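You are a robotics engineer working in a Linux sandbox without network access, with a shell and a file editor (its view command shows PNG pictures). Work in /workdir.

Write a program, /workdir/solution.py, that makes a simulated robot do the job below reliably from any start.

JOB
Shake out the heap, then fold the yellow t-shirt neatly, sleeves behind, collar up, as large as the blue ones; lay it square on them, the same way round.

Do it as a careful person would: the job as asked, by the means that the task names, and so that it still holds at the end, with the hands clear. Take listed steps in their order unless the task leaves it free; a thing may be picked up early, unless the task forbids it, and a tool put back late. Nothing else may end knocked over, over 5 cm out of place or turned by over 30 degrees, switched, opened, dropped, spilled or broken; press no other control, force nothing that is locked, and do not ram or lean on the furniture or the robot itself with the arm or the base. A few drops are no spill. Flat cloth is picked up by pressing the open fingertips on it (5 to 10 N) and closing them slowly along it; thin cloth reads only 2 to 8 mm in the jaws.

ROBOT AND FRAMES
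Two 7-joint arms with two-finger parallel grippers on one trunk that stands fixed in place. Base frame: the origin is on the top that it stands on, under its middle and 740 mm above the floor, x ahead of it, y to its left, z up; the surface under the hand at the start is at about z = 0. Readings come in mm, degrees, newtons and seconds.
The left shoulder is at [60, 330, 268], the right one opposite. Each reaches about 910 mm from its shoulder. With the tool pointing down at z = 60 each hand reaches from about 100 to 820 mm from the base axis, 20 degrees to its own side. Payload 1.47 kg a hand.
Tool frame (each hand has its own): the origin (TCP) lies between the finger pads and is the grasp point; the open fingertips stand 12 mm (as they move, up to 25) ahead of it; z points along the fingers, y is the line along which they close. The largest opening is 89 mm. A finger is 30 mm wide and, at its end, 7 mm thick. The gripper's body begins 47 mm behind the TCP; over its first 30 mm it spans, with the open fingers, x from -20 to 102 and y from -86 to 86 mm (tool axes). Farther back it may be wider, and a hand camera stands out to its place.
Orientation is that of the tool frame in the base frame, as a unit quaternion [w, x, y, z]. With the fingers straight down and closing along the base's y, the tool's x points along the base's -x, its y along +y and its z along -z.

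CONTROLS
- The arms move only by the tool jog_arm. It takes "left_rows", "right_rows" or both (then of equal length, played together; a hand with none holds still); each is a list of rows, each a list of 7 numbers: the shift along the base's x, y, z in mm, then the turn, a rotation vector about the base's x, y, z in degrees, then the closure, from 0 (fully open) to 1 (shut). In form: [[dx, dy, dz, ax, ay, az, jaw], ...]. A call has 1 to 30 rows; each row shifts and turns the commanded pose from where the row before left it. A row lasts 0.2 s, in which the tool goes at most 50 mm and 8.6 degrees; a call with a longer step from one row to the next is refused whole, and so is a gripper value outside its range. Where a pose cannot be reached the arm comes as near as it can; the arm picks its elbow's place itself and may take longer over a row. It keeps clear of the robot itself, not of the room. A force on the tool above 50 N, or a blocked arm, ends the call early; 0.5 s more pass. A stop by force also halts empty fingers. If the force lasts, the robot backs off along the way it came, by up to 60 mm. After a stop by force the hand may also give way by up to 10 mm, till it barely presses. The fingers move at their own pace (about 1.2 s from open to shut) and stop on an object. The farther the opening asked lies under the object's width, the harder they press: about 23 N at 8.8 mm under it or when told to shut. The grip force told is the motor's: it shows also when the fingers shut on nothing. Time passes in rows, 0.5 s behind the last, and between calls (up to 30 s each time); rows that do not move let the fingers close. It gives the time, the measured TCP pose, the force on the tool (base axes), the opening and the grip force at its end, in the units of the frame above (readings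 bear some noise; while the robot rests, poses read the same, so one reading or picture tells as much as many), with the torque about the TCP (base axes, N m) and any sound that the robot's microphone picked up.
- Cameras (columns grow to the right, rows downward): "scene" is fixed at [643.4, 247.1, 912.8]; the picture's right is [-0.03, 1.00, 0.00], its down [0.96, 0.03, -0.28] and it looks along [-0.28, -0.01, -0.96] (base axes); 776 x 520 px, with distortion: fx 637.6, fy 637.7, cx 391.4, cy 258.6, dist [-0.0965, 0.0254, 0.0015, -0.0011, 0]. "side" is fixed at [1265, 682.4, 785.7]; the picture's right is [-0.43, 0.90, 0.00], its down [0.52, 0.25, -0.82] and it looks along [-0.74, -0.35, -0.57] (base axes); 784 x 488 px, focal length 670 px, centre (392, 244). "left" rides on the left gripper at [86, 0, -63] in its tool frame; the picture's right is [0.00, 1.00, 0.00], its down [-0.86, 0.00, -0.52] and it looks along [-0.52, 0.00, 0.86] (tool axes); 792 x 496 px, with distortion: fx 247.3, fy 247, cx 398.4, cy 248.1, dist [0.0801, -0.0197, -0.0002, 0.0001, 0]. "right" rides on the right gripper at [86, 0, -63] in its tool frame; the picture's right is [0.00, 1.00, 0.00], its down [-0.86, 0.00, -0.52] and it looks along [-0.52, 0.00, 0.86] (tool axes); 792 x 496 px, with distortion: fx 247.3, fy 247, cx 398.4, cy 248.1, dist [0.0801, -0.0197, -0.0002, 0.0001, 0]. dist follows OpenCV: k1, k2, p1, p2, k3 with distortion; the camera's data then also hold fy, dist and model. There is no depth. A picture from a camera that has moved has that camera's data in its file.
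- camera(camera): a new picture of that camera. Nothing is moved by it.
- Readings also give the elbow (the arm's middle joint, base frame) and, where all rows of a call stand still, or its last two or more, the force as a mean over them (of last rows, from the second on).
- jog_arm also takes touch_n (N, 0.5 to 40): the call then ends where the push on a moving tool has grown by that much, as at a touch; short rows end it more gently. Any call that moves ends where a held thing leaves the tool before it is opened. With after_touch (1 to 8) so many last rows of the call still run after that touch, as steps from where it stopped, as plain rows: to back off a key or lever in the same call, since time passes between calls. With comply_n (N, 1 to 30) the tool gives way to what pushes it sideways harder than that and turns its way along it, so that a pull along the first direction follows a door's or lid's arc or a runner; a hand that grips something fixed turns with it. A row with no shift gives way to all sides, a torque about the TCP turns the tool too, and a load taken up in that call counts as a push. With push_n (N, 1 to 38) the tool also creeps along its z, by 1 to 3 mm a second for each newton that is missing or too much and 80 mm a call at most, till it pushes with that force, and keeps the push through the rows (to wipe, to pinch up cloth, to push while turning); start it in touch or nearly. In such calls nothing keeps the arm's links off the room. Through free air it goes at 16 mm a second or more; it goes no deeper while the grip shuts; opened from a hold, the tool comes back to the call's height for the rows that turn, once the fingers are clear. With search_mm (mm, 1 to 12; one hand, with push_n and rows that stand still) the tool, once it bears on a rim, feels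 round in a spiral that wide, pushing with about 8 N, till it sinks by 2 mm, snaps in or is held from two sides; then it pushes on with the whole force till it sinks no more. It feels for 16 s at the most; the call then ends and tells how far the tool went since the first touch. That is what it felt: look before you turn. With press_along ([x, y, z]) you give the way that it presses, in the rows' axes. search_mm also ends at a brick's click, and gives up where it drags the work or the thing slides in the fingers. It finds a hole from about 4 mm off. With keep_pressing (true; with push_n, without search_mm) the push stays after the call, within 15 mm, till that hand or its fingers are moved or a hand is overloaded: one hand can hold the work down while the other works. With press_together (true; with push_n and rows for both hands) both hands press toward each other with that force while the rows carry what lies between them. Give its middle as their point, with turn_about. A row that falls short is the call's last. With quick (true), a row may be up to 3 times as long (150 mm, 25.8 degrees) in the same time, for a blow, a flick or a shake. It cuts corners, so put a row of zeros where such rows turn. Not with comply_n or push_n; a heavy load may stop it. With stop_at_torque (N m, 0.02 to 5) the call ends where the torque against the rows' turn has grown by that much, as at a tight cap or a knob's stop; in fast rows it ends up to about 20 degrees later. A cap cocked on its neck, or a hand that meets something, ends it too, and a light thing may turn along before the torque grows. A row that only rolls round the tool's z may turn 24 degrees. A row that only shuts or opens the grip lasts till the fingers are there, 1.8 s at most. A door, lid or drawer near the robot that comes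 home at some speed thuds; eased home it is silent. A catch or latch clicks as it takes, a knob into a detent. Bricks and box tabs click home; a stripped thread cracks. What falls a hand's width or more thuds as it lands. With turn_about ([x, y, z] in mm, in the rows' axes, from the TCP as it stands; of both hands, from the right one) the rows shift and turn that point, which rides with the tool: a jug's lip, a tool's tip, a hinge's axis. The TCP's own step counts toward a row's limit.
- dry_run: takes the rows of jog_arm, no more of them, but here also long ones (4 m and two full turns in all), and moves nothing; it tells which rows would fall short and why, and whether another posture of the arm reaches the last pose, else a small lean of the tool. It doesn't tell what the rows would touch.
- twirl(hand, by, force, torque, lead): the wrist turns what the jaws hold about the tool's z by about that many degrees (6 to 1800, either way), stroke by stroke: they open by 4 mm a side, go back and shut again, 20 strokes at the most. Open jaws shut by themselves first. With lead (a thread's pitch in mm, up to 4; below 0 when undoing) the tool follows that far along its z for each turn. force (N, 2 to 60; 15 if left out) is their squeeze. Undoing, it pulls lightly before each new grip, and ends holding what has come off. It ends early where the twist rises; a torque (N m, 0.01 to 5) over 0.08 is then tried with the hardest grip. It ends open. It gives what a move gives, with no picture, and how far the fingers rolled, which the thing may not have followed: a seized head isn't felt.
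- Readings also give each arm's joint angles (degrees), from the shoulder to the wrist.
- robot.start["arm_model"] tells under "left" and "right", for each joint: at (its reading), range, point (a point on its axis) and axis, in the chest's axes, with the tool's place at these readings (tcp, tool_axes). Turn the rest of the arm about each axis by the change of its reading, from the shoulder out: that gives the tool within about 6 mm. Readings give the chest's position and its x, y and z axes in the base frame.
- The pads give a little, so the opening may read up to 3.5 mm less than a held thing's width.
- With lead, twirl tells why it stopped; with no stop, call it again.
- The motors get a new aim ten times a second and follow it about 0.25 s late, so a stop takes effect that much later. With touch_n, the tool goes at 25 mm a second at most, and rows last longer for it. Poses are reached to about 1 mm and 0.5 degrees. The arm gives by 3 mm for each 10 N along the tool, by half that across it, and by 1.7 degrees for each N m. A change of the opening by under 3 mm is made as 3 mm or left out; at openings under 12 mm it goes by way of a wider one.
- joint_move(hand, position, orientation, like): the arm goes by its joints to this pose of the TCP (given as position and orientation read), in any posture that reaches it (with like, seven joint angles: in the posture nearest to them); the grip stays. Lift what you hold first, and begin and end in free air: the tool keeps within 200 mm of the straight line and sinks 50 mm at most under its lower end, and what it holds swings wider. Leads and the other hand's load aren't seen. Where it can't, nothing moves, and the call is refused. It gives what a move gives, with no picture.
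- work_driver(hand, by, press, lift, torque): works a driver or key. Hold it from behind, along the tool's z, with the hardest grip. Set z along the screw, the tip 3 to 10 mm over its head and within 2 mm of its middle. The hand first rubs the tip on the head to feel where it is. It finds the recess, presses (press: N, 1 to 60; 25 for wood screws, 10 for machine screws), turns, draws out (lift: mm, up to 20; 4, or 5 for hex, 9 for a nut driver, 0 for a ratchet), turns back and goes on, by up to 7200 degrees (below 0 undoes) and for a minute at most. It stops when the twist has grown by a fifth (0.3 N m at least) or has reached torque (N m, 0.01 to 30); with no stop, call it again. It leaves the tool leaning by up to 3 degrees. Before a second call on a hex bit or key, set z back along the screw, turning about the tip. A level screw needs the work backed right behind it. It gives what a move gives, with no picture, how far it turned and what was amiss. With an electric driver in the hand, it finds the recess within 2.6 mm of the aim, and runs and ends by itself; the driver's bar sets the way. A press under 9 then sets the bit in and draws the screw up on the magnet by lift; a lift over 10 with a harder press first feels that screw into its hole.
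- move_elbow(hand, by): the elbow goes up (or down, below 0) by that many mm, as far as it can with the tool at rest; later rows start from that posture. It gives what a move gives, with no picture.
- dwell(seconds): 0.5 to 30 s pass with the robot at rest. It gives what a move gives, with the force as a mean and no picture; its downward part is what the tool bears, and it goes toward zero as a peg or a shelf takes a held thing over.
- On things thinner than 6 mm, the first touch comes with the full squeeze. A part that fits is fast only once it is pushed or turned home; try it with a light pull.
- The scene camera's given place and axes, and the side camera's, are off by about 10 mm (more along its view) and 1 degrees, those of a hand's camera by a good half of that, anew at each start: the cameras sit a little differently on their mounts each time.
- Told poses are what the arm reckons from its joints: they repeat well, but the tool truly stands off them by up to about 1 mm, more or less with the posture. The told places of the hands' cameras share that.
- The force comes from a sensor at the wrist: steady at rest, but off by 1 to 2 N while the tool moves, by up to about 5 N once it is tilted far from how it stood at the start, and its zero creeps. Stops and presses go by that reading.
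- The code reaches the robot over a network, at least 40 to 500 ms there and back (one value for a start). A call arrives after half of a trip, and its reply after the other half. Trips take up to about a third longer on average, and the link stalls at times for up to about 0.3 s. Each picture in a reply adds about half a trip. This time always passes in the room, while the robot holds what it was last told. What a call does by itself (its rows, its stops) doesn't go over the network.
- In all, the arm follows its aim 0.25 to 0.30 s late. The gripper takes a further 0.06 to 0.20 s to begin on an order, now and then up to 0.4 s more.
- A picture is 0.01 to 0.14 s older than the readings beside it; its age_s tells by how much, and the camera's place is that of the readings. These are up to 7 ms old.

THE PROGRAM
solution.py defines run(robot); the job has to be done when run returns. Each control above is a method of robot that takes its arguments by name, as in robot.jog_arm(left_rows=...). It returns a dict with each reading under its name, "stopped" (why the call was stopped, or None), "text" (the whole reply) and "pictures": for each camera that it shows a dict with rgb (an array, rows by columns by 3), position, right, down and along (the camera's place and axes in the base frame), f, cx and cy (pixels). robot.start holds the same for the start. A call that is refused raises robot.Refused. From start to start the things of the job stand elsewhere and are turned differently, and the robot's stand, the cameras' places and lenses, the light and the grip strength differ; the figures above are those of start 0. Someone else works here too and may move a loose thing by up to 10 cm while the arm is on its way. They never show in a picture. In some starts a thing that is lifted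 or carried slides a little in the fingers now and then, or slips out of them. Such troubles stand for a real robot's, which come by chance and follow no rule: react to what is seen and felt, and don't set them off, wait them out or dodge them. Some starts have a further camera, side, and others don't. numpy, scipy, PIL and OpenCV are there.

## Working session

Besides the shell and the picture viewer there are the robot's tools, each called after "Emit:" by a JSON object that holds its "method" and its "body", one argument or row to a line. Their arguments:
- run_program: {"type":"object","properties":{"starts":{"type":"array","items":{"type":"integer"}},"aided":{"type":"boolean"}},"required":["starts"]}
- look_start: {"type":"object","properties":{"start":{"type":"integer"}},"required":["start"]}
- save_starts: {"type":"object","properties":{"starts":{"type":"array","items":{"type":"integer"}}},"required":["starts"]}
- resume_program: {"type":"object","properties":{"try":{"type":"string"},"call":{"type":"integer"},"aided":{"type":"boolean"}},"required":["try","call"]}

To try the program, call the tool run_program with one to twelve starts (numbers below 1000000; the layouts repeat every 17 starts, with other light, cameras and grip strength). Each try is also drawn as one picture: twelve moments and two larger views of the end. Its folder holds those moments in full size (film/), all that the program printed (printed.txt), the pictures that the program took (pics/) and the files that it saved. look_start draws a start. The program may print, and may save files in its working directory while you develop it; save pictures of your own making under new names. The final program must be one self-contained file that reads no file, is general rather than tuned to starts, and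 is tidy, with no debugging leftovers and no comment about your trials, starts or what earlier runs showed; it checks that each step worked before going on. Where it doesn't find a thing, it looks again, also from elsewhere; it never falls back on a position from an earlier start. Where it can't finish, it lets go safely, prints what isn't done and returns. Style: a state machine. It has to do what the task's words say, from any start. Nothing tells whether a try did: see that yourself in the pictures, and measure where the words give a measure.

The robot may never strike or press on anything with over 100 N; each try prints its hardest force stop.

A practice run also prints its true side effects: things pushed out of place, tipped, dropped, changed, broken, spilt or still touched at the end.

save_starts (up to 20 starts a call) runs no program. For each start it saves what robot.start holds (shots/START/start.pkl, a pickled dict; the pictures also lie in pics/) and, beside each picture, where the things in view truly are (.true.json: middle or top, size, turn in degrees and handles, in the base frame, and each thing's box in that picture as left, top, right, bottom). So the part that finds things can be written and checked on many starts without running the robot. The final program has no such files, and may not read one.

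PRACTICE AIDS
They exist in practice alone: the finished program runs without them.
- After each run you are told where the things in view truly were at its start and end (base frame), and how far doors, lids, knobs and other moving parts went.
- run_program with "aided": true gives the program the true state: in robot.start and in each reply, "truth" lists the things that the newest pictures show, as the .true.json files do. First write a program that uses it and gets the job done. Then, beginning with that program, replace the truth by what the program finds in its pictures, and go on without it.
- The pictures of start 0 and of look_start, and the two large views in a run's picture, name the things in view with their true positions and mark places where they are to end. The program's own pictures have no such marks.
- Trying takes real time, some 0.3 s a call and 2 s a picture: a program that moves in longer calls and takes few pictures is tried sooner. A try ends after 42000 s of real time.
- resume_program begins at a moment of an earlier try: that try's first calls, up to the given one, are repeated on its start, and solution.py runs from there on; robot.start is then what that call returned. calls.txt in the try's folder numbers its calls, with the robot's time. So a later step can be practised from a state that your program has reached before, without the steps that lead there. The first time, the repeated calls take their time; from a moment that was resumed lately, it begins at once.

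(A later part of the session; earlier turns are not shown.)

View /tmp/m.jpg

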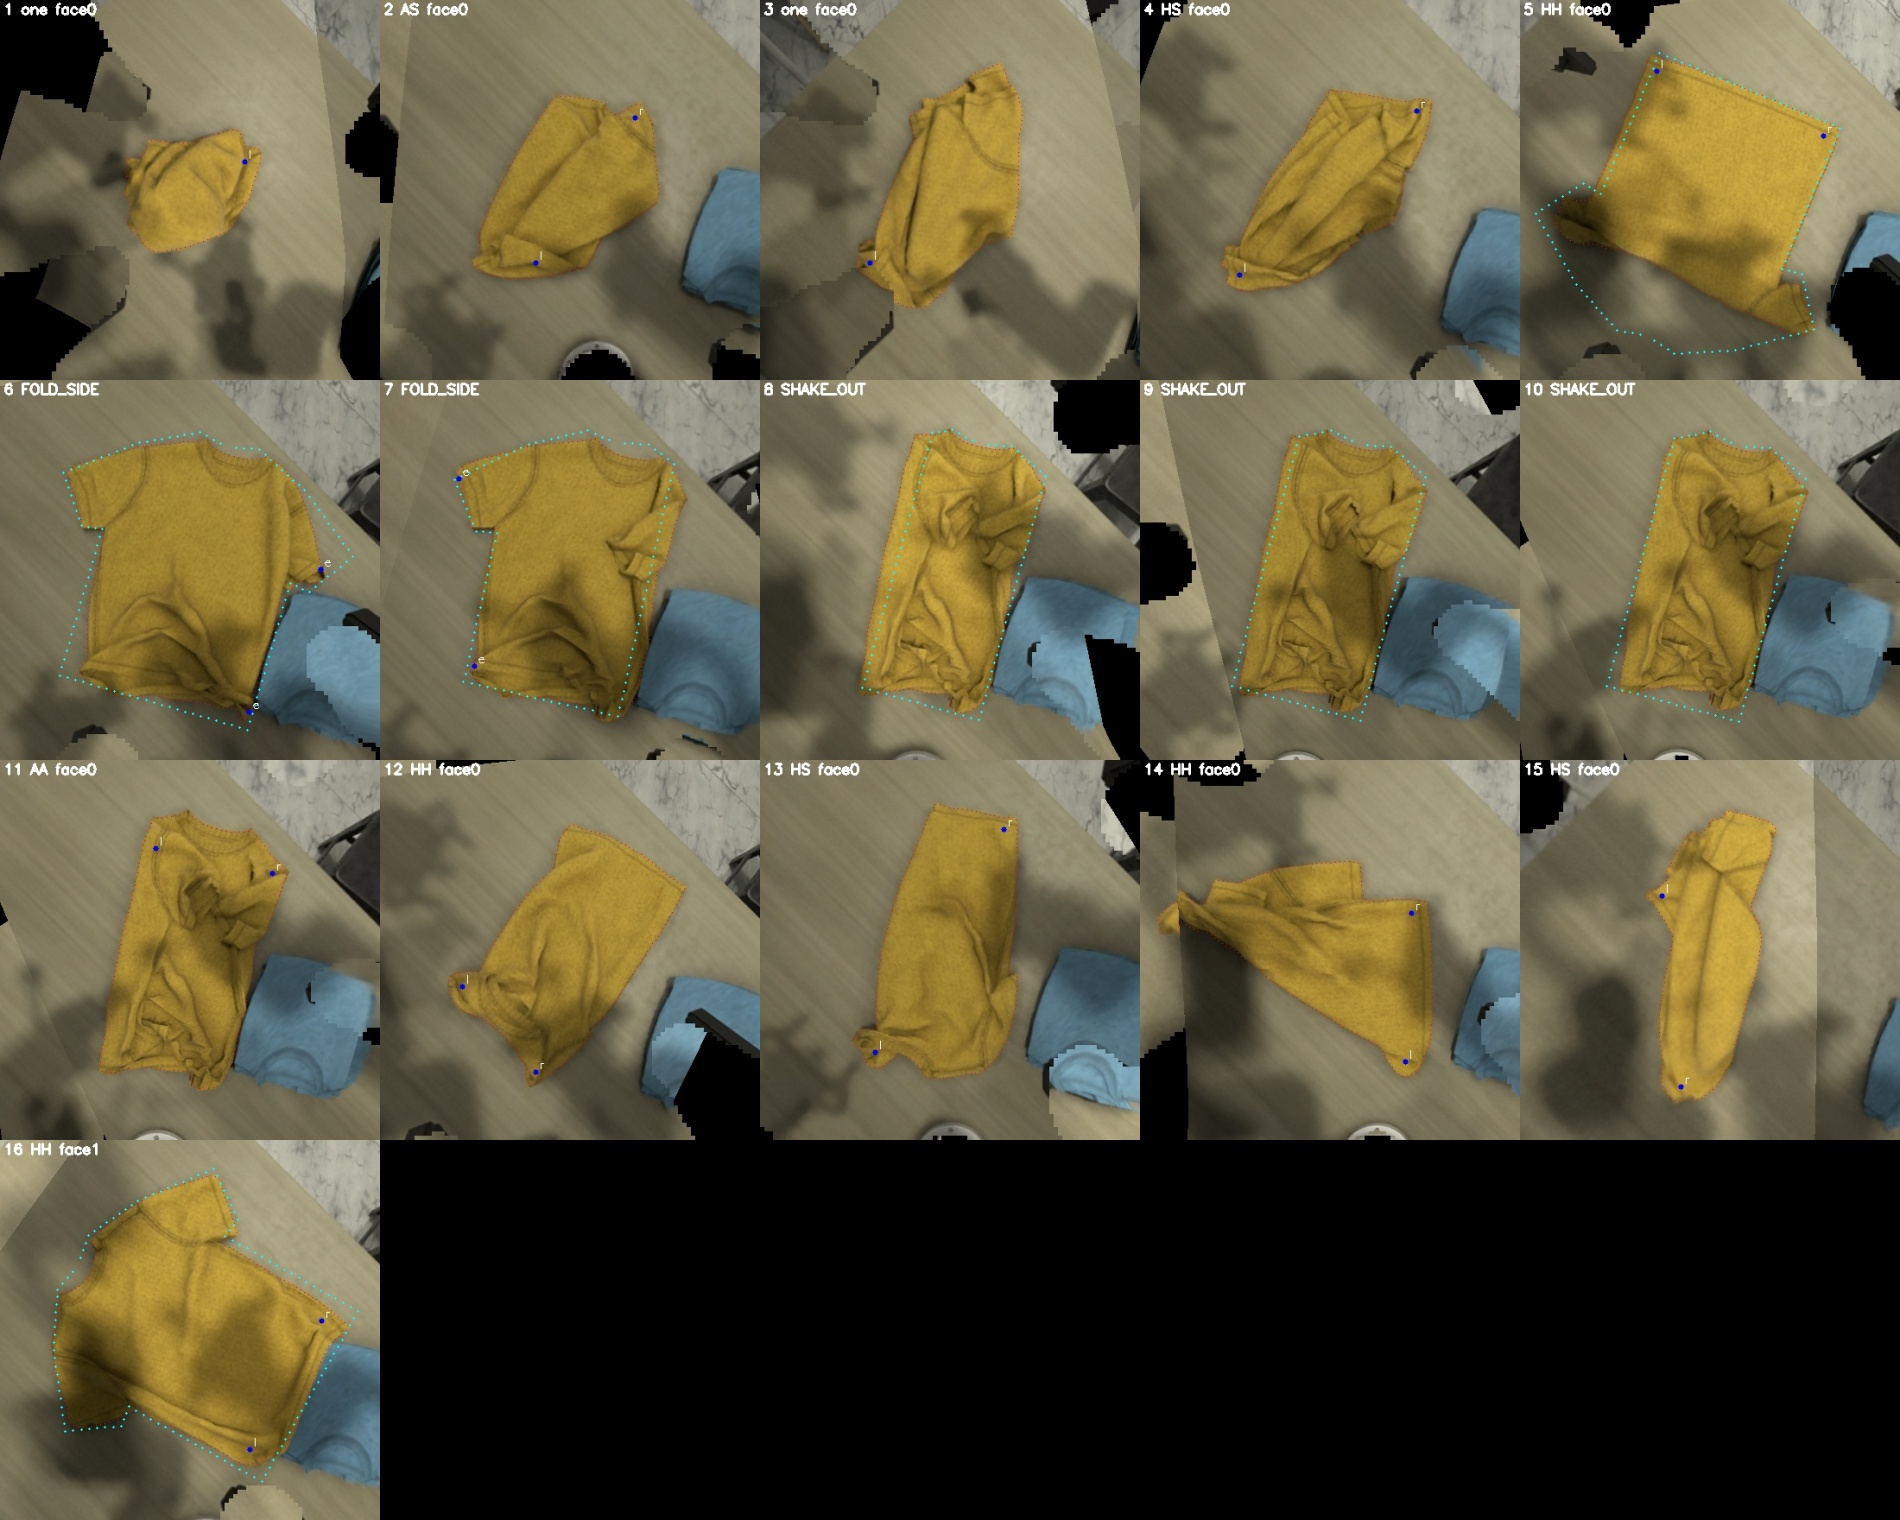

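```bash
cd /workdir; python dev/pinches.py 007_start1 007_start2 007_start0 007_start3 007_start14 2>&1 | head -130
```

```text
007_start1
  22 l pitch  -4 roll  0.0 open 42 z0 16.6 z1  7.5 dt 2.9 w 4.5 g23 then 4.5/g23/f4.2 4.5/g24/f2.3
  42 l pitch  -8 roll -0.2 open 42 z0 14.8 z1  7.7 dt 7.2 w 6.4 g17 then 5.8/g15/f2.9 5.8/g15/f2.7 5.8/g14/f2.8
  42 r pitch  26 roll  0.3 open 42 z0 17.5 z1 11.2 dt 7.2 w 3.8 g 5 then 3.5/g 4/f0.6 0.0/g19/f0.6
  67 l pitch   2 roll  0.1 open 42 z0 16.5 z1  6.8 dt 2.7 w 5.8 g16 then 4.8/g16/f3.6 3.5/g23/f1.5
  82 l pitch  -2 roll -0.2 open 42 z0 15.6 z1  4.4 dt 7.3 w 6.1 g10 then 4.5/g23/f3.1 4.5/g23/f3.5 3.8/g23/f1.4
  82 r pitch  32 roll -0.1 open 42 z0 15.8 z1 10.5 dt 7.3 w 4.8 g 7 then 4.5/g 6/f1.0 4.5/g 6/f2.3 4.5/g 6/f1.1
  103 l pitch  -6 roll -0.0 open 42 z0 16.2 z1  3.5 dt 7.3 w 2.6 g 5 then 2.6/g 5/f2.6 2.6/g 4/f3.8 2.9/g 5/f4.2
  103 r pitch  12 roll  0.1 open 42 z0 16.6 z1  3.7 dt 7.3 w 2.9 g20 then 2.9/g19/f1.2 2.9/g20/f3.5 2.9/g19/f3.1
  134 l pitch -16 roll -0.2 open 33 z0 33.5 z1 13.1 dt 7.3 w 1.9 g21 then 1.9/g21/f2.9
  134 r pitch  -0 roll -0.1 open 32 z0 14.9 z1  2.3 dt 7.3 w 2.6 g12 then 2.6/g11/f0.5
  152 l pitch   0 roll  0.0 open 32 z0 15.4 z1  2.1 dt 7.3 w 1.9 g 9 then 1.9/g 9/f1.0
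  152 r pitch  36 roll  0.0 open 32 z0 14.5 z1 11.2 dt 7.3 w 1.9 g17 then 1.9/g17/f0.8
  170 l pitch -32 roll -0.1 open 32 z0 18.3 z1  8.9 dt 7.3 w 0.0 g 7 then 
  170 r pitch  37 roll  0.1 open 32 z0 19.0 z1 10.7 dt 7.3 w 2.6 g20 then 
  185 l pitch -29 roll  0.1 open 32 z0 18.7 z1  8.4 dt 7.3 w 0.0 g10 then 
  185 r pitch  37 roll -0.0 open 32 z0 19.0 z1 10.1 dt 7.3 w 1.9 g23 then 
  198 l pitch  -1 roll -0.2 open 42 z0 15.5 z1  4.7 dt 7.3 w 3.8 g23 then 3.8/g23/f1.5 3.8/g23/f2.1 3.5/g23/f3.4
  198 r pitch   5 roll  0.0 open 42 z0 16.0 z1  2.6 dt 7.3 w 3.5 g 9 then 3.2/g 9/f1.4 2.9/g 8/f2.1 2.9/g 8/f2.8
  223 l pitch  -9 roll -0.1 open 42 z0 16.6 z1  7.3 dt 7.3 w 4.5 g23 then 3.5/g23/f2.0 3.5/g22/f4.3 3.5/g23/f2.9
  223 r pitch  48 roll -0.3 open 42 z0 17.0 z1 13.6 dt 7.3 w 3.2 g 9 then 2.6/g 7/f1.5 2.9/g 8/f4.1 2.6/g 8/f2.0
  246 l pitch  -1 roll  0.0 open 42 z0 16.6 z1 10.1 dt 3.0 w 4.5 g23 then 4.5/g23/f2.1 4.5/g23/f2.4 4.5/g23/f4.7
  246 r pitch -21 roll -0.0 open 42 z0 16.3 z1  7.7 dt 3.0 w 3.8 g23 then 3.5/g23/f1.3 3.5/g23/f1.9 3.5/g23/f1.3
  270 l pitch  15 roll  0.5 open 42 z0 16.0 z1  5.9 dt 7.3 w 6.1 g14 then 4.8/g23/f2.0 4.8/g23/f2.3 4.5/g23/f1.6
  270 r pitch  12 roll -0.4 open 42 z0 15.8 z1  4.3 dt 7.3 w 3.8 g 4 then 3.5/g 3/f1.6 0.0/g19/f0.9 0.0/g19/f0.6
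  294 l pitch   4 roll  0.2 open 42 z0 16.3 z1  3.1 dt 7.2 w 3.5 g23 then 3.2/g23/f1.9 3.2/g23/f3.5 3.2/g23/f3.0
  294 r pitch  51 roll  0.1 open 42 z0 17.1 z1 12.8 dt 7.2 w 3.8 g 6 then 3.5/g 6/f1.3 3.5/g 6/f4.0 3.5/g 5/f2.5
007_start2
  42 r pitch  -1 roll  0.1 open 42 z0 16.2 z1  9.5 dt 3.3 w 5.0 g28 then 4.3/g28/f1.2 5.0/g28/f0.3
  56 r pitch  -1 roll  0.1 open 42 z0 15.2 z1  5.9 dt 2.8 w 2.6 g27 then 2.6/g26/f1.4 2.6/g26/f0.4
  69 l pitch  -6 roll  0.0 open 42 z0 16.5 z1  3.4 dt 7.3 w 3.6 g 9 then 3.3/g 8/f0.7 3.3/g 8/f3.4 3.3/g 8/f1.8
  69 r pitch   1 roll -0.3 open 42 z0 16.6 z1  5.5 dt 7.3 w 3.6 g29 then 3.3/g28/f0.8 3.3/g27/f2.7 3.3/g28/f2.2
  91 l pitch  10 roll -0.1 open 42 z0 15.6 z1  3.9 dt 7.3 w 3.3 g 4 then 2.6/g 3/f0.8 2.0/g28/f3.5 2.0/g28/f3.7
  91 r pitch   9 roll -0.1 open 42 z0 16.3 z1  3.6 dt 7.3 w 2.3 g 4 then 2.3/g 4/f1.3 3.3/g 6/f3.4 2.6/g 6/f2.6
  108 l pitch  -7 roll -0.2 open 42 z0 16.2 z1  4.5 dt 7.3 w 3.3 g 7 then 3.3/g 6/f0.5 3.3/g 7/f3.1 2.6/g 6/f2.3
  108 r pitch  -5 roll -0.0 open 42 z0 16.3 z1  4.6 dt 7.3 w 5.9 g16 then 5.3/g28/f1.0 5.3/g28/f3.0 5.0/g28/f2.0
  125 l pitch   5 roll  0.0 open 42 z0 16.3 z1  2.7 dt 7.3 w 1.7 g 3 then 0.3/g 0/f0.3
  125 r pitch  -1 roll -0.0 open 42 z0 16.1 z1  2.1 dt 7.3 w 3.3 g28 then 3.3/g28/f0.7
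  137 l pitch   3 roll  0.3 open 42 z0 15.3 z1  2.4 dt 7.2 w 3.3 g28 then 2.6/g28/f0.8 2.6/g28/f3.0 2.6/g28/f2.0
  137 r pitch   4 roll -0.1 open 42 z0 17.2 z1  3.6 dt 7.2 w 5.9 g15 then 5.3/g28/f0.9 5.3/g28/f2.9 5.3/g28/f2.2
  154 l pitch   6 roll -0.2 open 42 z0 15.8 z1  3.0 dt 7.3 w 4.0 g 4 then 
  154 r pitch  -1 roll  0.2 open 42 z0 15.9 z1  1.6 dt 7.3 w 0.0 g23 then 
  166 l pitch  11 roll -0.2 open 42 z0 15.8 z1  4.2 dt 7.2 w 3.6 g 6 then 3.6/g 5/f0.7 3.6/g 6/f3.2 4.0/g 6/f2.7
  166 r pitch   1 roll  0.2 open 42 z0 16.3 z1  3.0 dt 7.2 w 2.0 g28 then 2.0/g28/f0.5 2.0/g28/f2.7 2.0/g28/f2.0
  200 l pitch   2 roll  0.0 open 32 z0 14.6 z1  2.1 dt 3.0 w 3.6 g28 then 3.3/g28/f0.3
  200 r pitch  -5 roll -0.2 open 32 z0 14.5 z1  4.7 dt 3.0 w 3.6 g28 then 3.6/g29/f0.3
  220 l pitch   1 roll  0.1 open 42 z0 15.7 z1  7.0 dt 7.2 w 4.0 g10 then 3.6/g 9/f0.6 3.6/g 8/f3.4 3.6/g 8/f2.4
  220 r pitch   4 roll  0.2 open 42 z0 15.0 z1  4.4 dt 7.2 w 5.3 g19 then 5.3/g17/f0.4 5.3/g18/f2.9 5.3/g18/f1.6
  282 l pitch -10 roll -0.3 open 32 z0 15.1 z1  5.8 dt 3.4 w 3.3 g28 then 3.3/g28/f0.8
  282 r pitch  -2 roll  0.0 open 32 z0 14.9 z1  3.6 dt 3.4 w 4.3 g28 then 4.0/g27/f0.5
  297 l pitch  -0 roll  0.1 open 28 z0 14.6 z1  2.6 dt 7.3 w 7.6 g 3 then 3.3/g24/f0.9
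  314 l pitch  12 roll  0.0 open 32 z0 14.9 z1  5.6 dt 3.1 w 2.6 g28 then 2.6/g28/f1.0
  314 r pitch  -1 roll  0.0 open 32 z0 16.3 z1  4.0 dt 3.1 w 3.3 g27 then 3.3/g28/f0.7
  331 l pitch  -0 roll  0.1 open 32 z0 15.4 z1  2.2 dt 7.3 w 3.3 g 8 then 2.6/g 6/f1.3
  348 l pitch   0 roll  0.1 open 32 z0 19.6 z1  3.1 dt 7.3 w 1.7 g28 then 
  348 r pitch -28 roll -0.3 open 32 z0 18.7 z1  7.9 dt 7.3 w 0.3 g 1 then 
007_start0
  24 l pitch  -1 roll -0.3 open 42 z0 15.7 z1  8.5 dt 3.4 w 4.5 g23 then 4.0/g23/f0.8 4.0/g22/f1.8
  48 l pitch  -0 roll  0.1 open 42 z0 15.6 z1  4.5 dt 7.6 w 6.4 g10 then 4.5/g22/f0.7 4.5/g23/f3.5 4.0/g22/f2.2
  48 r pitch  -4 roll -0.2 open 42 z0 16.2 z1  3.6 dt 7.6 w 4.0 g23 then 3.5/g23/f1.0 3.5/g23/f2.2 3.5/g22/f1.8
  72 l pitch  -1 roll -0.3 open 42 z0 16.1 z1  3.9 dt 3.4 w 4.5 g14 then 4.0/g14/f0.9 4.5/g15/f2.9 4.5/g14/f6.9
  72 r pitch  19 roll  0.5 open 42 z0 16.0 z1  6.4 dt 3.4 w 4.0 g22 then 3.5/g23/f1.9 3.5/g23/f2.1 3.5/g23/f4.3
  101 l pitch   7 roll -0.1 open 42 z0 15.9 z1  3.7 dt 3.0 w 4.0 g14 then 3.5/g22/f0.6 3.5/g23/f2.8 3.5/g23/f3.2
  101 r pitch   7 roll -0.0 open 42 z0 15.7 z1  3.1 dt 3.0 w 4.0 g13 then 3.5/g23/f1.7 3.5/g23/f1.8 3.5/g22/f4.3
  124 l pitch  -3 roll  0.2 open 42 z0 16.3 z1  9.6 dt 7.6 w 6.4 g10 then 4.8/g23/f1.5 4.8/g23/f1.1
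  124 r pitch -28 roll  0.1 open 42 z0 16.0 z1 10.9 dt 7.6 w 5.6 g17 then 4.8/g14/f1.7 4.8/g14/f1.5
007_start3
  46 r pitch  -2 roll  0.2 open 42 z0 15.4 z1  7.2 dt 3.8 w 4.8 g28 then 4.4/g28/f1.0 4.4/g27/f1.7
  60 r pitch   2 roll  0.1 open 42 z0 16.3 z1  2.5 dt 7.3 w 2.9 g12 then 2.9/g10/f0.9 2.9/g11/f0.6
  75 l pitch   8 roll -0.2 open 42 z0 16.1 z1  5.0 dt 7.2 w 3.6 g28 then 3.2/g29/f0.8 3.2/g28/f2.7 3.2/g28/f4.7
  75 r pitch  -2 roll  0.1 open 42 z0 16.1 z1  8.9 dt 7.2 w 6.8 g13 then 5.1/g28/f2.1 5.1/g28/f4.6 5.1/g28/f6.4
  98 r pitch   1 roll  0.2 open 42 z0 15.9 z1  4.5 dt 3.0 w 3.2 g28 then 3.2/g27/f1.4 3.2/g28/f0.5
  112 r pitch   6 roll  0.3 open 42 z0 16.0 z1  5.6 dt 2.7 w 4.4 g28 then 4.0/g28/f0.9 4.0/g28/f0.6
  127 l pitch   1 roll  0.0 open 42 z0 16.2 z1  5.1 dt 7.3 w 5.1 g28 then 4.4/g28/f0.8 4.4/g28/f1.1 4.0/g28/f3.1
  127 r pitch  -4 roll -0.1 open 42 z0 16.4 z1  4.9 dt 7.3 w 4.0 g 9 then 3.2/g 8/f0.8 3.2/g 8/f1.7 3.2/g 7/f2.0
  146 l pitch   0 roll  0.2 open 42 z0 15.8 z1  2.2 dt 7.2 w 4.0 g28 then 
  146 r pitch   0 roll -0.3 open 42 z0 16.5 z1  1.9 dt 7.2 w 0.0 g10 then 
  157 l pitch   1 roll  0.1 open 42 z0 15.4 z1  3.1 dt 7.2 w 3.2 g28 then 3.2/g28/f1.9
  157 r pitch   8 roll -0.1 open 42 z0 15.6 z1  3.8 dt 7.2 w 1.1 g 0 then 0.0/g23/f0.2
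  174 r pitch -19 roll  0.2 open 42 z0 16.2 z1 11.5 dt 7.3 w 3.6 g 7 then 3.2/g 6/f0.6 3.2/g 6/f0.7
  187 r pitch   2 roll  0.2 open 42 z0 16.3 z1  5.4 dt 2.8 w 4.8 g28 then 4.8/g28/f1.0 4.8/g28/f0.9
  202 l pitch -13 roll -0.2 open 42 z0 16.5 z1  6.9 dt 3.2 w 6.5 g18 then 5.5/g17/f0.4 5.5/g17/f1.8 5.1/g28/f4.7
  202 r pitch   7 roll -0.2 open 42 z0 16.6 z1  5.7 dt 3.2 w 4.8 g28 then 4.4/g28/f1.0 4.4/g28/f2.6 4.4/g28/f3.3
  219 l pitch  -2 roll -0.2 open 42 z0 14.6 z1  2.1 dt 7.3 w 2.9 g 8 then 2.9/g 8/f1.3 2.9/g 8/f1.8 3.6/g 9/f2.6
  219 r pitch   4 roll  0.1 open 42 z0 16.3 z1  2.9 dt 7.3 w 2.1 g10 then 2.1/g10/f0.5 2.1/g10/f2.8 2.1/g10/f2.7
  250 r pitch  -2 roll  0.1 open 32 z0 15.7 z1  2.9 dt 2.8 w 3.6 g23 then 3.6/g22/f0.5
  266 l pitch  -0 roll -0.2 open 24 z0 14.4 z1  1.5 dt 2.8 w 2.1 g28 then 2.1/g28/f0.8
  284 l pitch   4 roll  0.0 open 32 z0 15.5 z1  3.5 dt 3.1 w 4.8 g28 then 4.8/g28/f0.8
  284 r pitch  -3 roll -0.2 open 32 z0 15.5 z1  2.6 dt 3.1 w 2.1 g28 then 2.1/g28/f0.9
007_start14
  32 l pitch  -1 roll -0.0 open 42 z0 15.8 z1 10.5 dt 2.7 w 7.3 g17 then 5.9/g14/f0.8 5.5/g14/f1.5
  52 l pitch   3 roll -0.2 open 42 z0 16.0 z1  5.4 dt 3.0 w 5.5 g16 then 5.3/g14/f1.3 5.3/g14/f5.3
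  71 l pitch  -3 roll  0.2 open 42 z0 16.0 z1  5.7 dt 2.7 w 6.4 g14 then 5.9/g14/f0.9 5.9/g13/f3.9 5.5/g13/f4.1
  71 r pitch  -9 roll -0.2 open 42 z0 16.1 z1  3.9 dt 2.7 w 6.8 g14 then 6.4/g13/f1.0 6.4/g13/f3.3 6.4/g13/f10.3
  96 l pitch   7 roll  0.0 open 42 z0 16.5 z1  5.6 dt 7.3 w 5.3 g14 then 4.4/g13/f1.1 4.4/g14/f4.0 4.4/g13/f3.7
  96 r pitch   4 roll  0.1 open 42 z0 16.4 z1  2.5 dt 7.3 w 2.4 g 8 then 2.4/g 8/f1.9 2.9/g 8/f3.2 2.4/g20/f3.0
  119 l pitch  18 roll  0.2 open 42 z0 16.3 z1  5.8 dt 7.4 w 2.9 g 8 then 2.4/g 8/f2.5 2.0/g21/f5.1
  119 r pitch -18 roll  0.1 open 42 z0 15.9 z1  6.0 dt 7.4 w 3.5 g21 then 3.5/g21/f2.8 3.5/g21/f4.4 3.5/g21/f2.1
  151 l pitch  23 roll  0.1 open 42 z0 16.9 z1  7.8 dt 3.3 w 4.0 g20 then 4.0/g21/f1.5 4.0/g21/f3.3
  170 l pitch  -0 roll  0.1 open 42 z0 15.4 z1  2.6 dt 3.1 w 3.5 g20 then 3.5/g21/f1.6 3.5/g20/f3.5 3.3/g21/f2.9
  170 r pitch  -2 roll -0.1 open 42 z0 15.7 z1  3.6 dt 3.1 w 5.3 g21 then 4.4/g21/f1.2 4.4/g20/f2.7 4.4/g21/f3.0
  191 l pitch   7 roll -0.0 open 42 z0 16.1 z1  3.7 dt 4.1 w 2.4 g19 then 
  191 r pitch   0 roll  0.0 open 42 z0 26.1 z1  1.3 dt 4.1 w 0.0 g17 then 
  212 l pitch   7 roll -0.3 open 42 z0 15.4 z1  3.9 dt 7.3 w 6.4 g 3 then 2.9/g20/f1.3 2.9/g21/f2.3 2.9/g21/f1.9
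  212 r pitch  11 roll  0.4 open 42 z0 56.4 z1 46.1 dt 7.3 w 5.5 g 4 then 2.9/g20/f1.4 2.9/g21/f2.0 2.4/g21/f1.3
  235 l pitch  19 roll -0.0 open 42 z0 16.1 z1  6.1 dt 7.3 w 3.5 g 6 then 3.3/g 5/f1.8 0.9/g 0/f1.8 0.9/g 0/f1.2
  235 r pitch   4 roll -0.1 open 42 z0 15.4 z1  2.5 dt 7.3 w 3.5 g21 then 3.5/g21/f2.1 3.5/g21/f2.9 3.5/g21/f0.5
  261 l pitch   1 roll  0.1 open 42 z0 15.5 z1  2.7 dt 7.3 w 4.0 g 7 then 3.5/g 7/f1.5 3.5/g 7/f2.0 3.3/g 6/f3.5
  261 r pitch  -7 roll -0.2 open 42 z0 16.1 z1  4.3 dt 7.3 w 6.4 g 5 then 3.5/g21/f1.9 3.5/g21/f1.9 3.5/g20/f1.0
  285 l pitch  17 roll -0.0 open 42 z0 16.4 z1  6.2 dt 3.1 w 3.5 g21 then 
  285 r pitch  -5 roll -0.0 open 42 z0 15.5 z1  3.0 dt 3.1 w 0.0 g18 then 
  302 l pitch  14 roll  0.0 open 42 z0 16.1 z1  5.7 dt 7.3 w 5.9 g 2 then 2.9/g21/f1.6 2.9/g21/f1.0 2.9/g21/f7.3
  302 r pitch -15 roll  0.1 open 42 z0 16.3 z1  5.7 dt 7.3 w 4.4 g 6 then 4.0/g 5/f1.6 0.0/g10/f1.6 0.0/g18/f0.8
```

```bash
cd /workdir; ls runs/006_start0 runs/005_start1 runs/002_start1 runs/003_start0 | head -70; cat runs/006_start0/calls.txt | head -40 | cut -c1-220; head -c 1500 runs/006_start0/printed.txt
```

```text
runs/002_start1:
calls.txt
film.png
printed.txt
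solution.py

runs/003_start0:
calls.txt
film.png
log.pkl
printed.txt
solution.py

runs/005_start1:
calls.txt
chart1.jpg
chart2.jpg
chart3.jpg
film.png
log.pkl
printed.txt
solution.py

runs/006_start0:
calls.txt
film.png
log.pkl
printed.txt
solution.py
1 5.4 s joint_move
2 5.9 s camera
3 7.8 s joint_move
4 8.3 s camera
5 10.2 s joint_move
6 10.6 s camera
7 13.8 s joint_move
8 15.9 s joint_move
9 19.1 s joint_move
10 20.9 s jog_arm
11 22.9 s jog_arm
12 24.5 s jog_arm
13 24.9 s camera
14 27.8 s jog_arm
15 29.2 s jog_arm
start 0
clock 22:37:39
{'left': np.float64(6.6), 'right': np.float64(3.1)}
1 joint_move right  | think 11.2 real 15/26 t 5.4(+5.4)  l[312, 442, 362] w88.8 f0 r[291, -69, 406] w88.8 f1 dq 0
2 camera right  | think 0.0 real 5/31 t 5.4(+0.0) 
[{'name': 'folded blue t-shirt', 'centre': [308.0, 45.0, 31.0], 'size': [215.0, 244.0, 21.0], 'yaw': 34.0, 'tilt': 0, 'foot_top_z': [21.0, 41.0]}, {'name': 'folded blue t-shirt', 'centre': [311.0, 45.0, 10.0], 'size': [215.0, 244.0, 21.0], 'yaw': 32.0, 'tilt': 0, 'foot_top_z': [-2.0, 22.0]}]
PILE 0 [308.  45.   0.] 124.0 [215. 244.]
{'left': np.float64(5.1), 'right': np.float64(3.6)}
3 joint_move right  | think 0.1 real 6/37 t 7.8(+2.4)  l[312, 443, 362] w88.8 f0 r[345, -41, 218] w88.8 f1 dq 2
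4 camera right  | think 0.0 real 3/40 t 7.8(+0.0) 
[{'name': 'folded blue t-shirt', 'centre': [308.0, 45.0, 31.0], 'size': [215.0, 244.0, 21.0], 'yaw': 34.0, 'tilt': 0, 'foot_top_z': [21.0, 41.0]}, {'name': 'folded blue t-shirt', 'centre': [311.0, 45.0, 10.0], 'size': [215.0, 244.0, 21.0], 'yaw': 32.0, 'tilt': 0, 'foot_top_z': [-2.0, 22.0]}]
PILE 0 [308.  45.   0.] 124.0 [215. 244.]
{'left': np.float64(5.5), 'right': np.float64(3.1)}
5 joint_move right  | think 0.4 real 6/46 t 10.2(+2.4)  l[312, 443, 362] w88.8 f0 r[323, -28, 222] w88.8 f1 dq 1
6 camera right  | think 0.0 real 2/49 t 10.2(+0.0) 
[{'name': 'folded blue t-shirt', 'centre': [308.0, 45.0, 31.0], 'size': [215.0, 244.0, 21.0], 'yaw': 34.0, 'tilt': 0, 'foot_top_z': [21.0, 41.0]}, {'name': 'f
```

```bash
cd /workdir; cat dev/lib.py; python - <<'E'
import sys; sys.path.insert(0,'dev')
from lib import *
L=list(recs('runs/007_start1/log.pkl'))
for n in (21,102,103,104,133):
    name,k,r=L[n]; print(n+1,name,{a:(np.round(b,2).tolist() if 'rows' in a else b) for a,b in k.items()}); print(r['text'][:1500]); print()
E
```

```text
import glob,pickle,json,sys,time
exec(compile(''.join(open(f).read() for f in sorted(glob.glob('/workdir/src/[a-z]_*.py'))),'/tmp/all_src.py','exec'))
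open('/tmp/all_src.py','w').write(''.join(open(f).read() for f in sorted(glob.glob('/workdir/src/[a-z]_*.py'))))
np.set_printoptions(precision=1,suppress=True,linewidth=160)
ROOMS={**{i:(45,1032,430) for i in(0,1,8,11)},**{i:(-45,530,545) for i in(3,4,5,12,13,16)},**{i:(-45,622,545) for i in(2,6,7,10)},9:(-45,718,555),14:(135,290,425),15:(45,430,418)}
def start(i): return pickle.load(open(f'/workdir/shots/{i}/start.pkl','rb'))
def arms_of(s): return {h:Arm(s['arm_model'][h],np.array(s['chest position']),h=='left') for h in HANDS}
def loadview(f):
    p=json.load(open(f.replace('.png','.json'))); p['rgb']=cv2.imread(f)[...,::-1].copy(); return View(p)
def recs(f):
    with open(f,'rb') as fh:
        while True:
            try: yield pickle.load(fh)
            except EOFError: return
22 jog_arm {'left_rows': [[0.0, 0.0, 0.0, 0.0, 0.0, 0.0, 0.53], [0.0, 0.0, 0.0, 0.0, 0.0, 0.0, 0.53], [0.0, 0.0, 0.0, 0.0, 0.0, 0.0, 0.53], [-0.24, 3.32, 0.0, 0.0, 0.0, 0.0, 0.61], [-0.24, 3.32, 0.0, 0.0, 0.0, 0.0, 0.69], [-0.24, 3.32, 0.0, 0.0, 0.0, 0.0, 0.76], [-0.24, 3.32, 0.0, 0.0, 0.0, 0.0, 0.84], [-0.24, 3.32, 0.0, 0.0, 0.0, 0.0, 0.92], [0.0, 0.0, 0.0, 0.0, 0.0, 0.0, 1.0]], 'push_n': 7.0, 'press_along': [0, 0, -1]}
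time: 47.8
left_position: [561.6, 377.5, 32.5]
left_orientation: [0.001, 0.999, 0.032, -0.03]
left_force: [-0.3, -1.6, 6.9]
left_ft_torque: [0.05, 0.03, 0.0]
left_width: 4.5
left_gripper_force: 23.3
left_joint angles: [1.3, 25.9, -7.0, 117.1, 4.6, 40.7, -4.9]
left_elbow: [234.9, 332.0, 509.0]
right_position: [431.7, -166.7, 208.6]
right_orientation: [-0.002, 0.999, 0.042, 0.002]
right_force: [0.0, -0.1, 0.1]
right_ft_torque: [0.02, 0.01, -0.01]
right_width: 89.0
right_gripper_force: 0.0
right_joint angles: [36.6, -11.3, -12.3, 132.1, -2.7, 58.7, 21.1]
right_elbow: [60.8, -343.2, 564.9]
left joints allow a turn about the tool's z of: [210.0, -210.0]
chest position: [-0.1, -0.1, 268.0]
chest axes: [[1.0, 0.0, 0.0001], [0.0, 1.0, 0.0001], [-0.0001, -0.0001, 1.0]]

103 jog_arm {'left_rows': [[0.0, 0.0, 0.0, 0.0, 0.0, 0.0, 0.53], [0.0, 0.0, 0.0, 0.0, 0.0, 0.0, 0.53], [0.0, 0.0, 0.0, 0.0, 0.0, 0.0, 0.53], [-2.21, -2.53, 0.0, 0.0, 0.0, 0.0, 0.61], [-2.21, -2.53, 0.0, 0.0, 0.0, 0.0, 0.69], [-2.21, -2.53, 0.0, 0.0, 0.0, 0.0, 0.76], [-2.21, -2.53, 0.0, 0.0, 0.0, 0.0, 0.84], [-2.21, -2.53, 0.0, 0.0, 0.0, 0.0, 0.92], [0.0, 0.0, 0.0, 0.0, 0.0, 0.0, 1.0]], 'right_rows': [[0.0, 0.0, 0.0, 0.0, 0.0, 0.0, 0.53], [0.0, 0.0, 0.0, 0.0, 0.0, 0.0, 0.53], [0.0, 0.0, 0.0, 0.0, 0.0, 0.0, 0.53], [-0.47, 3.33, 0.0, 0.0, 0.0, 0.0, 0.61], [-0.47, 3.33, 0.0, 0.0, 0.0, 0.0, 0.69], [-0.47, 3.33, 0.0, 0.0, 0.0, 0.0, 0.76], [-0.47, 3.33, 0.0, 0.0, 0.0, 0.0, 0.84], [-0.47, 3.33, 0.0, 0.0, 0.0, 0.0, 0.92], [0.0, 0.0, 0.0, 0.0, 0.0, 0.0, 1.0]], 'push_n': 7.0, 'press_along': [0, 0, -1]}
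time: 238.3
left_position: [665.2, 459.6, 28.4]
left_orientation: [-0.018, 0.935, -0.351, -0.049]
left_force: [0.5, 0.3, 7.0]
left_ft_torque: [-0.03, -0.04, 0.0]
left_width: 2.6
left_gripper_force: 5.0
left_joint angles: [3.0, 47.0, -18.2, 84.0, 10.5, 54.8, -57.6]
left_elbow: [308.9, 333.2, 432.0]
right_position: [552.5, 200.8, 28.1]
right_orientation: [-0.01, 0.992, 0.067, 0.107]
right_force: [-0.2, -1.5, 6.5]
right_ft_torque: [-0.04, 0.04, 0.0]
right_width: 2.9
right_gripper_force: 20.2
right_joint angles: [52.4, 58.8, -5.5, 63.6, -4.3, 48.4, 44.8]
right_elbow: [233.0, -113.1, 375.1]
left joints allow a turn about the tool's z of: [140.0, -250.0]
right joints allow a turn about the tool's z of: [150.0, -240.0]
chest position: [-0.2, -0.1, 268.0]
chest axes: [[1.0, 0.0, 0.0003], [0.0, 1.0, 0.0001], [-0.0003, -0.0001, 1.0]]

104 jog_arm {'left_rows': [[0.0, 0.0, 25.0, 0.0, 0.0, 0.0, 1.0], [1.16, -9.58, 37.2, 7.13, -1.87, 0.17, 1.0], [1.16, -9.58, 37.2, 7.13, -1.87, 0.17, 1.0], [1.16, -9.58, 37.2, 7.13, -1.87, 0.17, 1.0], [12.88, -9.23, 58.66, -0.77, -8.91, 5.51, 1.0], [12.88, -9.23, 58.66, -0.77, -8.91, 5.51, 1.0], [12.88, -9.23, 58.66, -0.77, -8.91, 5.51, 1.0], [12.88, -9.23, 58.66, -0.77, -8.91, 5.51, 1.0], [10.55, -5.69, 18.47, -9.61, -6.99, 6.95, 1.0], [10.55, -5.69, 18.47, -9.61, -6.99, 6.95, 1.0], [10.55, -5.69, 18.47, -9.61, -6.99, 6.95, 1.0], [10.55, -5.69, 18.47, -9.61, -6.99, 6.95, 1.0], [10.55, -5.69, 18.47, -9.61, -6.99, 6.95, 1.0]], 'right_rows': [[0.0, 0.0, 25.0, 0.0, 0.0, 0.0, 1.0], [6.06, -1.79, 37.42, 5.31, -1.07, -1.3, 1.0], [6.06, -1.79, 37.42, 5.31, -1.07, -1.3, 1.0], [6.06, -1.79, 37.42, 5.31, -1.07, -1.3, 1.0], [18.6, -11.37, 58.4, 4.72, -1.15, -6.0, 1.0], [18.6, -11.37, 58.4, 4.72, -1.15, -6.0, 1.0], [18.6, -11.37, 58.4, 4.72, -1.15, -6.0, 1.0], [18.6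, -11.37, 58.4, 4.72, -1.15, -6.0, 1.0], [14.84, -8.73, 17.6, 5.09, -1.39, -3.89, 1.0], [14.84, -8.73, 17.6, 5.09, -1.39, -3.89, 1.0], [14.84, -8.73, 17.6, 5.09, -1.39, -3.89, 1.0], [14.84, -8.73, 17.6, 5.09, -1.39, -3.89, 1.0], [14.84, -8.73, 17.6, 5.09, -1.39, -3.89, 1.0]], 'quick': True}
time: 241.8
left_position: [770.8, 364.1, 486.9]
left_orientation: [0.088, 0.851, 0.355, 0.377]
left_force: [-1.1, 0.8, -2.2]
left_ft_torque: [-0.04, -0.33, -0.13]
left_width: 2.6
left_gripper_force: 5.4
left_joint angles: [28.1, 21.7, -39.5, 72.2, 13.2, 45.2, 36.4]
left_elbow: [204.0, 291.1, 525.0]
right_position: [718.2, 104.5, 480.3]
right_orientation: [-0.431, 0.78, -0.376, 0.255]
right_force: [-0.8, 0.5, -0.8]
right_ft_torque: [-0.05, -0.14, -0.13]
right_width: 2.9
right_gripper_force: 19.0
right_joint angles: [41.7, 29.4, -11.8, 67.2, 12.0, 24.0, 78.1]
right_elbow: [208.1, -212.0, 497.9]
left joints allow a turn about the tool's z of: [220.0, -150.0]
right joints allow a turn about the tool's z of: [110.0, -280.0]
chest position: [-0.1, -0.1, 268.0]
chest axes: [[1.0, 0.0, 0.0], [0.0, 1.0, 0.0], [0.0, 0.0, 1.0]]

105 jog_arm {'left_rows': [[1.72, 8.08, 0.0, 0.0, 0.0, 0.0, 1.0], [1.72, 8.08, 0.0, 0.0, 0.0, 0.0, 1.0], [1.72, 8.08, 0.0, 0.0, 0.0, 0.0, 1.0], [1.72, 8.08, 0.0, 0.0, 0.0, 0.0, 1.0]], 'right_rows': [[-1.72, -8.08, 0.0, 0.0, 0.0, 0.0, 1.0], [-1.72, -8.08, 0.0, 0.0, 0.0, 0.0, 1.0], [-1.72, -8.08, 0.0, 0.0, 0.0, 0.0, 1.0], [-1.72, -8.08, 0.0, 0.0, 0.0, 0.0, 1.0]], 'touch_n': 3.5}
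time: 243.8
left_position: [778.3, 394.7, 486.5]
left_orientation: [0.089, 0.851, 0.354, 0.376]
left_force: [-1.5, -2.4, -2.5]
left_ft_torque: [-0.04, -0.31, -0.17]
left_width: 2.6
left_gripper_force: 4.1
left_joint angles: [22.7, 23.8, -37.7, 68.9, 17.2, 46.4, 31.8]
left_elbow: [216.0, 299.0, 519.0]
right_position: [710.9, 73.8, 480.2]
right_orientation: [-0.432, 0.781, -0.374, 0.253]
right_force: [-0.3, 3.5, -0.3]
right_ft_torque: [-0.03, -0.13, -0.05]
right_width: 2.9
right_gripper_force: 19.5
right_joint angles: [39.5, 23.6, -9.9, 75.8, 14.2, 21.2, 73.6]
right_elbow: [193.0, -232.0, 516.0]
left joints allow a turn about the tool's z of: [220.0, -160.0]
right joints allow a turn about the tool's z of: [120.0, -280.0]
chest position: [-0.1, -0.1, 268.0]
chest axes: [[1.0, 0.0, 0.0], [0.0, 1.0, 0.0], [0.0, 0.0, 1.0]]

134 jog_arm {'left_rows': [[0.0, 0.0, 0.0, 0.0, 0.0, 0.0, 0.64], [0.0, 0.0, 0.0, 0.0, 0.0, 0.0, 0.64], [0.0, 0.0, 0.0, 0.0, 0.0, 0.0, 0.64], [0.89, 2.39, 0.0, 0.0, 0.0, 0.0, 0.7], [0.89, 2.39, 0.0, 0.0, 0.0, 0.0, 0.75], [0.89, 2.39, 0.0, 0.0, 0.0, 0.0, 0.81], [0.89, 2.39, 0.0, 0.0, 0.0, 0.0, 0.87], [0.89, 2.39, 0.0, 0.0, 0.0, 0.0, 0.92], [0.0, 0.0, 0.0, 0.0, 0.0, 0.0, 1.0]], 'right_rows': [[0.0, 0.0, 0.0, 0.0, 0.0, 0.0, 0.64], [0.0, 0.0, 0.0, 0.0, 0.0, 0.0, 0.64], [0.0, 0.0, 0.0, 0.0, 0.0, 0.0, 0.64], [0.72, 2.46, 0.0, 0.0, 0.0, 0.0, 0.7], [0.72, 2.46, 0.0, 0.0, 0.0, 0.0, 0.75], [0.72, 2.46, 0.0, 0.0, 0.0, 0.0, 0.81], [0.72, 2.46, 0.0, 0.0, 0.0, 0.0, 0.87], [0.72, 2.46, 0.0, 0.0, 0.0, 0.0, 0.92], [0.0, 0.0, 0.0, 0.0, 0.0, 0.0, 1.0]], 'push_n': 7.0, 'press_along': [0, 0, -1]}
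time: 302.1
left_position: [236.5, 213.0, 37.2]
left_orientation: [-0.02, 0.975, -0.176, -0.136]
left_force: [-0.6, 0.4, 6.7]
left_ft_torque: [-0.03, 0.05, -0.05]
left_width: 1.9
left_gripper_force: 21.2
left_joint angles: [31.6, -14.0, -0.7, 167.0, 4.6, 42.6, 6.6]
left_elbow: [43.0, 341.2, 564.8]
right_position: [477.6, 92.9, 27.3]
right_orientation: [-0.003, 0.99, -0.144, -0.002]
right_force: [0.0, 0.1, 6.4]
right_ft_torque: [0.02, -0.01, 0.0]
right_width: 2.6
right_gripper_force: 12.3
right_joint angles: [44.5, 38.4, 0.9, 97.3, -0.3, 44.2, 62.0]
right_elbow: [218.8, -173.0, 465.0]
left joints allow a turn about the tool's z of: [190.0, -180.0]
right joints allow a turn about the tool's z of: [140.0, -270.0]
chest position: [-0.1, -0.1, 268.0]
chest axes: [[1.0, 0.0, 0.0001], [0.0, 1.0, 0.0001], [-0.0001, -0.0001, 1.0]]
```

```bash
cd /workdir; python - <<'E'
import sys; sys.path.insert(0,'dev')
from lib import *
for run in sorted(glob.glob('runs/00[356]_*')):
    try: L=list(recs(run+'/log.pkl'))
    except Exception as e: print(run,e); continue
    for n,rec in enumerate(L):
        name,k,r=rec[:3]
        if 'push_n' in k:
            for h in HANDS:
                if h+'_rows' in k: print(run[5:],n+1,h[0],np.round((1-np.array(k[h+'_rows'])[:,6])*89).astype(int).tolist(),'dt %.1f'%(r['time']-L[n-1][2]['time']),r[h+'_width'],r[h+'_gripper_force'],'push',k['push_n'],'next',[(x[2][h+'_width'],x[2][h+'_gripper_force']) for x in L[n+1:n+3] if x[0]=='jog_arm'])
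E
```

```text
Traceback (most recent call last):
  File "<stdin>", line 10, in <module>
KeyError: 'time'
```

```bash
cd /workdir; python - <<'E'
import sys; sys.path.insert(0,'dev')
from lib import *
for run in sorted(glob.glob('runs/00[356]_*')):
    try: L=list(recs(run+'/log.pkl'))
    except Exception as e: print(run,e); continue
    L=[x for x in L if 'time' in x[2]]
    for n,rec in enumerate(L):
        name,k,r=rec[:3]
        if 'push_n' in k:
            for h in HANDS:
                if h+'_rows' in k: print(run[5:],n+1,h[0],np.round((1-np.array(k[h+'_rows'])[:,6])*89).astype(int).tolist(),'dt %.1f'%(r['time']-L[n-1][2]['time']),r[h+'_width'],r[h+'_gripper_force'],'push',k['push_n'],'next',[(x[2][h+'_width'],x[2][h+'_gripper_force']) for x in L[n+1:n+3] if x[0]=='jog_arm'])
E
```

```text
003_start2 4 r [43, 37, 31, 24, 18, 12, 6, 0] dt 8.1 7.3 10.3 push 7 next [(5.9, 7.2), (5.9, 7.1)]
003_start6 4 r [43, 37, 31, 24, 18, 12, 6, 0] dt 9.5 7.6 6.4 push 7 next [(6.9, 4.5), (6.9, 4.0)]
003_start9 4 r [43, 37, 31, 24, 18, 12, 6, 0] dt 4.7 7.7 25.5 push 7 next [(7.3, 23.7), (7.3, 23.2)]
005_start1 6 l [42, 42, 42, 35, 28, 21, 14, 7, 0] dt 8.5 9.0 3.3 push 7.0 next [(3.8, 18.0), (3.8, 17.4)]
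005_start1 18 l [42, 42, 42, 35, 28, 21, 14, 7, 0] dt 8.5 6.7 2.7 push 7.0 next [(3.2, 22.4), (3.2, 22.0)]
005_start2 7 l [42, 42, 42, 35, 28, 21, 14, 7, 0] dt 8.4 7.3 8.0 push 7.0 next [(5.6, 3.0), (3.6, 27.7)]
005_start2 19 r [42, 42, 42, 35, 28, 21, 14, 7, 0] dt 4.3 3.3 27.4 push 7.0 next [(2.6, 28.2), (2.6, 27.8)]
005_start2 34 l [42, 42, 42, 35, 28, 21, 14, 7, 0] dt 8.9 7.6 6.3 push 7.0 next [(3.6, 27.8), (3.3, 27.3)]
005_start2 34 r [42, 42, 42, 35, 28, 21, 14, 7, 0] dt 8.9 3.6 27.4 push 7.0 next [(3.3, 27.6), (2.6, 27.5)]
005_start2 50 l [42, 42, 42, 35, 28, 21, 14, 7, 0] dt 8.7 6.3 3.9 push 7.0 next [(3.3, 28.6), (3.3, 28.0)]
005_start2 50 r [42, 42, 42, 35, 28, 21, 14, 7, 0] dt 8.7 4.0 27.7 push 7.0 next [(3.6, 27.8), (3.6, 28.1)]
005_start3 7 l [42, 42, 42, 35, 28, 21, 14, 7, 0] dt 4.4 7.2 24.2 push 7.0 next [(6.5, 21.4), (6.5, 21.5)]
005_start3 19 r [42, 42, 42, 35, 28, 21, 14, 7, 0] dt 4.8 7.6 25.2 push 7.0 next [(7.2, 24.1), (7.6, 24.2)]
005_start3 33 l [42, 42, 42, 35, 28, 21, 14, 7, 0] dt 14.2 3.2 27.7 push 7.0 next [(3.2, 27.8), (3.2, 27.8)]
005_start3 33 r [42, 42, 42, 35, 28, 21, 14, 7, 0] dt 14.2 7.6 5.8 push 7.0 next [(4.8, 27.9), (4.8, 27.9)]
005_start3 49 l [42, 42, 42, 35, 28, 21, 14, 7, 0] dt 8.4 7.2 7.2 push 7.0 next [(0.0, 21.0), (88.7, 0.2)]
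005_start3 49 r [42, 42, 42, 35, 28, 21, 14, 7, 0] dt 8.4 7.6 6.3 push 7.0 next [(7.2, 4.6), (88.7, 0.1)]
005_start5 8 r [42, 42, 42, 35, 28, 21, 14, 7, 0] dt 4.0 2.0 20.1 push 7.0 next [(1.5, 19.0), (1.5, 19.7)]
005_start5 19 r [42, 42, 42, 35, 28, 21, 14, 7, 0] dt 8.2 7.7 4.6 push 7.0 next [(7.1, 3.6), (7.1, 3.6)]
005_start5 31 l [42, 42, 42, 35, 28, 21, 14, 7, 0] dt 8.4 7.1 23.1 push 7.0 next [(6.0, 18.9), (5.6, 18.7)]
005_start5 31 r [42, 42, 42, 35, 28, 21, 14, 7, 0] dt 8.4 8.0 3.5 push 7.0 next [(4.1, 26.3), (4.1, 25.7)]
005_start5 47 l [42, 42, 42, 35, 28, 21, 14, 7, 0] dt 4.2 2.7 24.9 push 7.0 next [(2.4, 24.0), (2.4, 24.0)]
005_start5 47 r [42, 42, 42, 35, 28, 21, 14, 7, 0] dt 4.2 9.2 24.9 push 7.0 next [(8.0, 21.8), (8.0, 22.1)]
005_start6 6 r [42, 42, 42, 35, 28, 21, 14, 7, 0] dt 8.5 8.2 4.1 push 7.0 next [(4.0, 20.5), (4.0, 20.3)]
005_start6 16 r [42, 42, 42, 35, 28, 21, 14, 7, 0] dt 8.9 7.6 4.7 push 7.0 next [(4.3, 21.9), (4.3, 22.0)]
005_start6 40 l [42, 42, 42, 35, 28, 21, 14, 7, 0] dt 8.7 2.6 17.0 push 7.0 next [(2.3, 16.6), (2.3, 16.3)]
005_start6 40 r [42, 42, 42, 35, 28, 21, 14, 7, 0] dt 8.7 7.3 3.4 push 7.0 next [(6.3, 2.3), (0.0, 12.6)]
005_start9 6 r [42, 42, 42, 35, 28, 21, 14, 7, 0] dt 3.6 7.7 25.2 push 7.0 next [(6.8, 23.8), (6.8, 24.2)]
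005_start9 17 r [42, 42, 42, 35, 28, 21, 14, 7, 0] dt 8.7 6.8 4.6 push 7.0 next [(3.3, 27.6), (3.3, 28.1)]
005_start9 29 l [42, 42, 42, 35, 28, 21, 14, 7, 0] dt 8.9 8.4 5.0 push 7.0 next [(2.4, 18.7), (2.4, 18.9)]
005_start9 29 r [42, 42, 42, 35, 28, 21, 14, 7, 0] dt 8.9 8.4 23.1 push 7.0 next [(7.7, 21.4), (7.7, 20.9)]
005_start9 44 l [42, 42, 42, 35, 28, 21, 14, 7, 0] dt 8.6 7.3 4.4 push 7.0 next [(3.3, 27.9), (3.3, 28.1)]
005_start9 44 r [42, 42, 42, 35, 28, 21, 14, 7, 0] dt 8.6 3.3 26.8 push 7.0 next [(3.3, 27.2), (3.3, 27.0)]
006_start0 10 l [42, 0] dt 3.3 0.0 16.8 push 7 next [(0.0, 16.5)]
```

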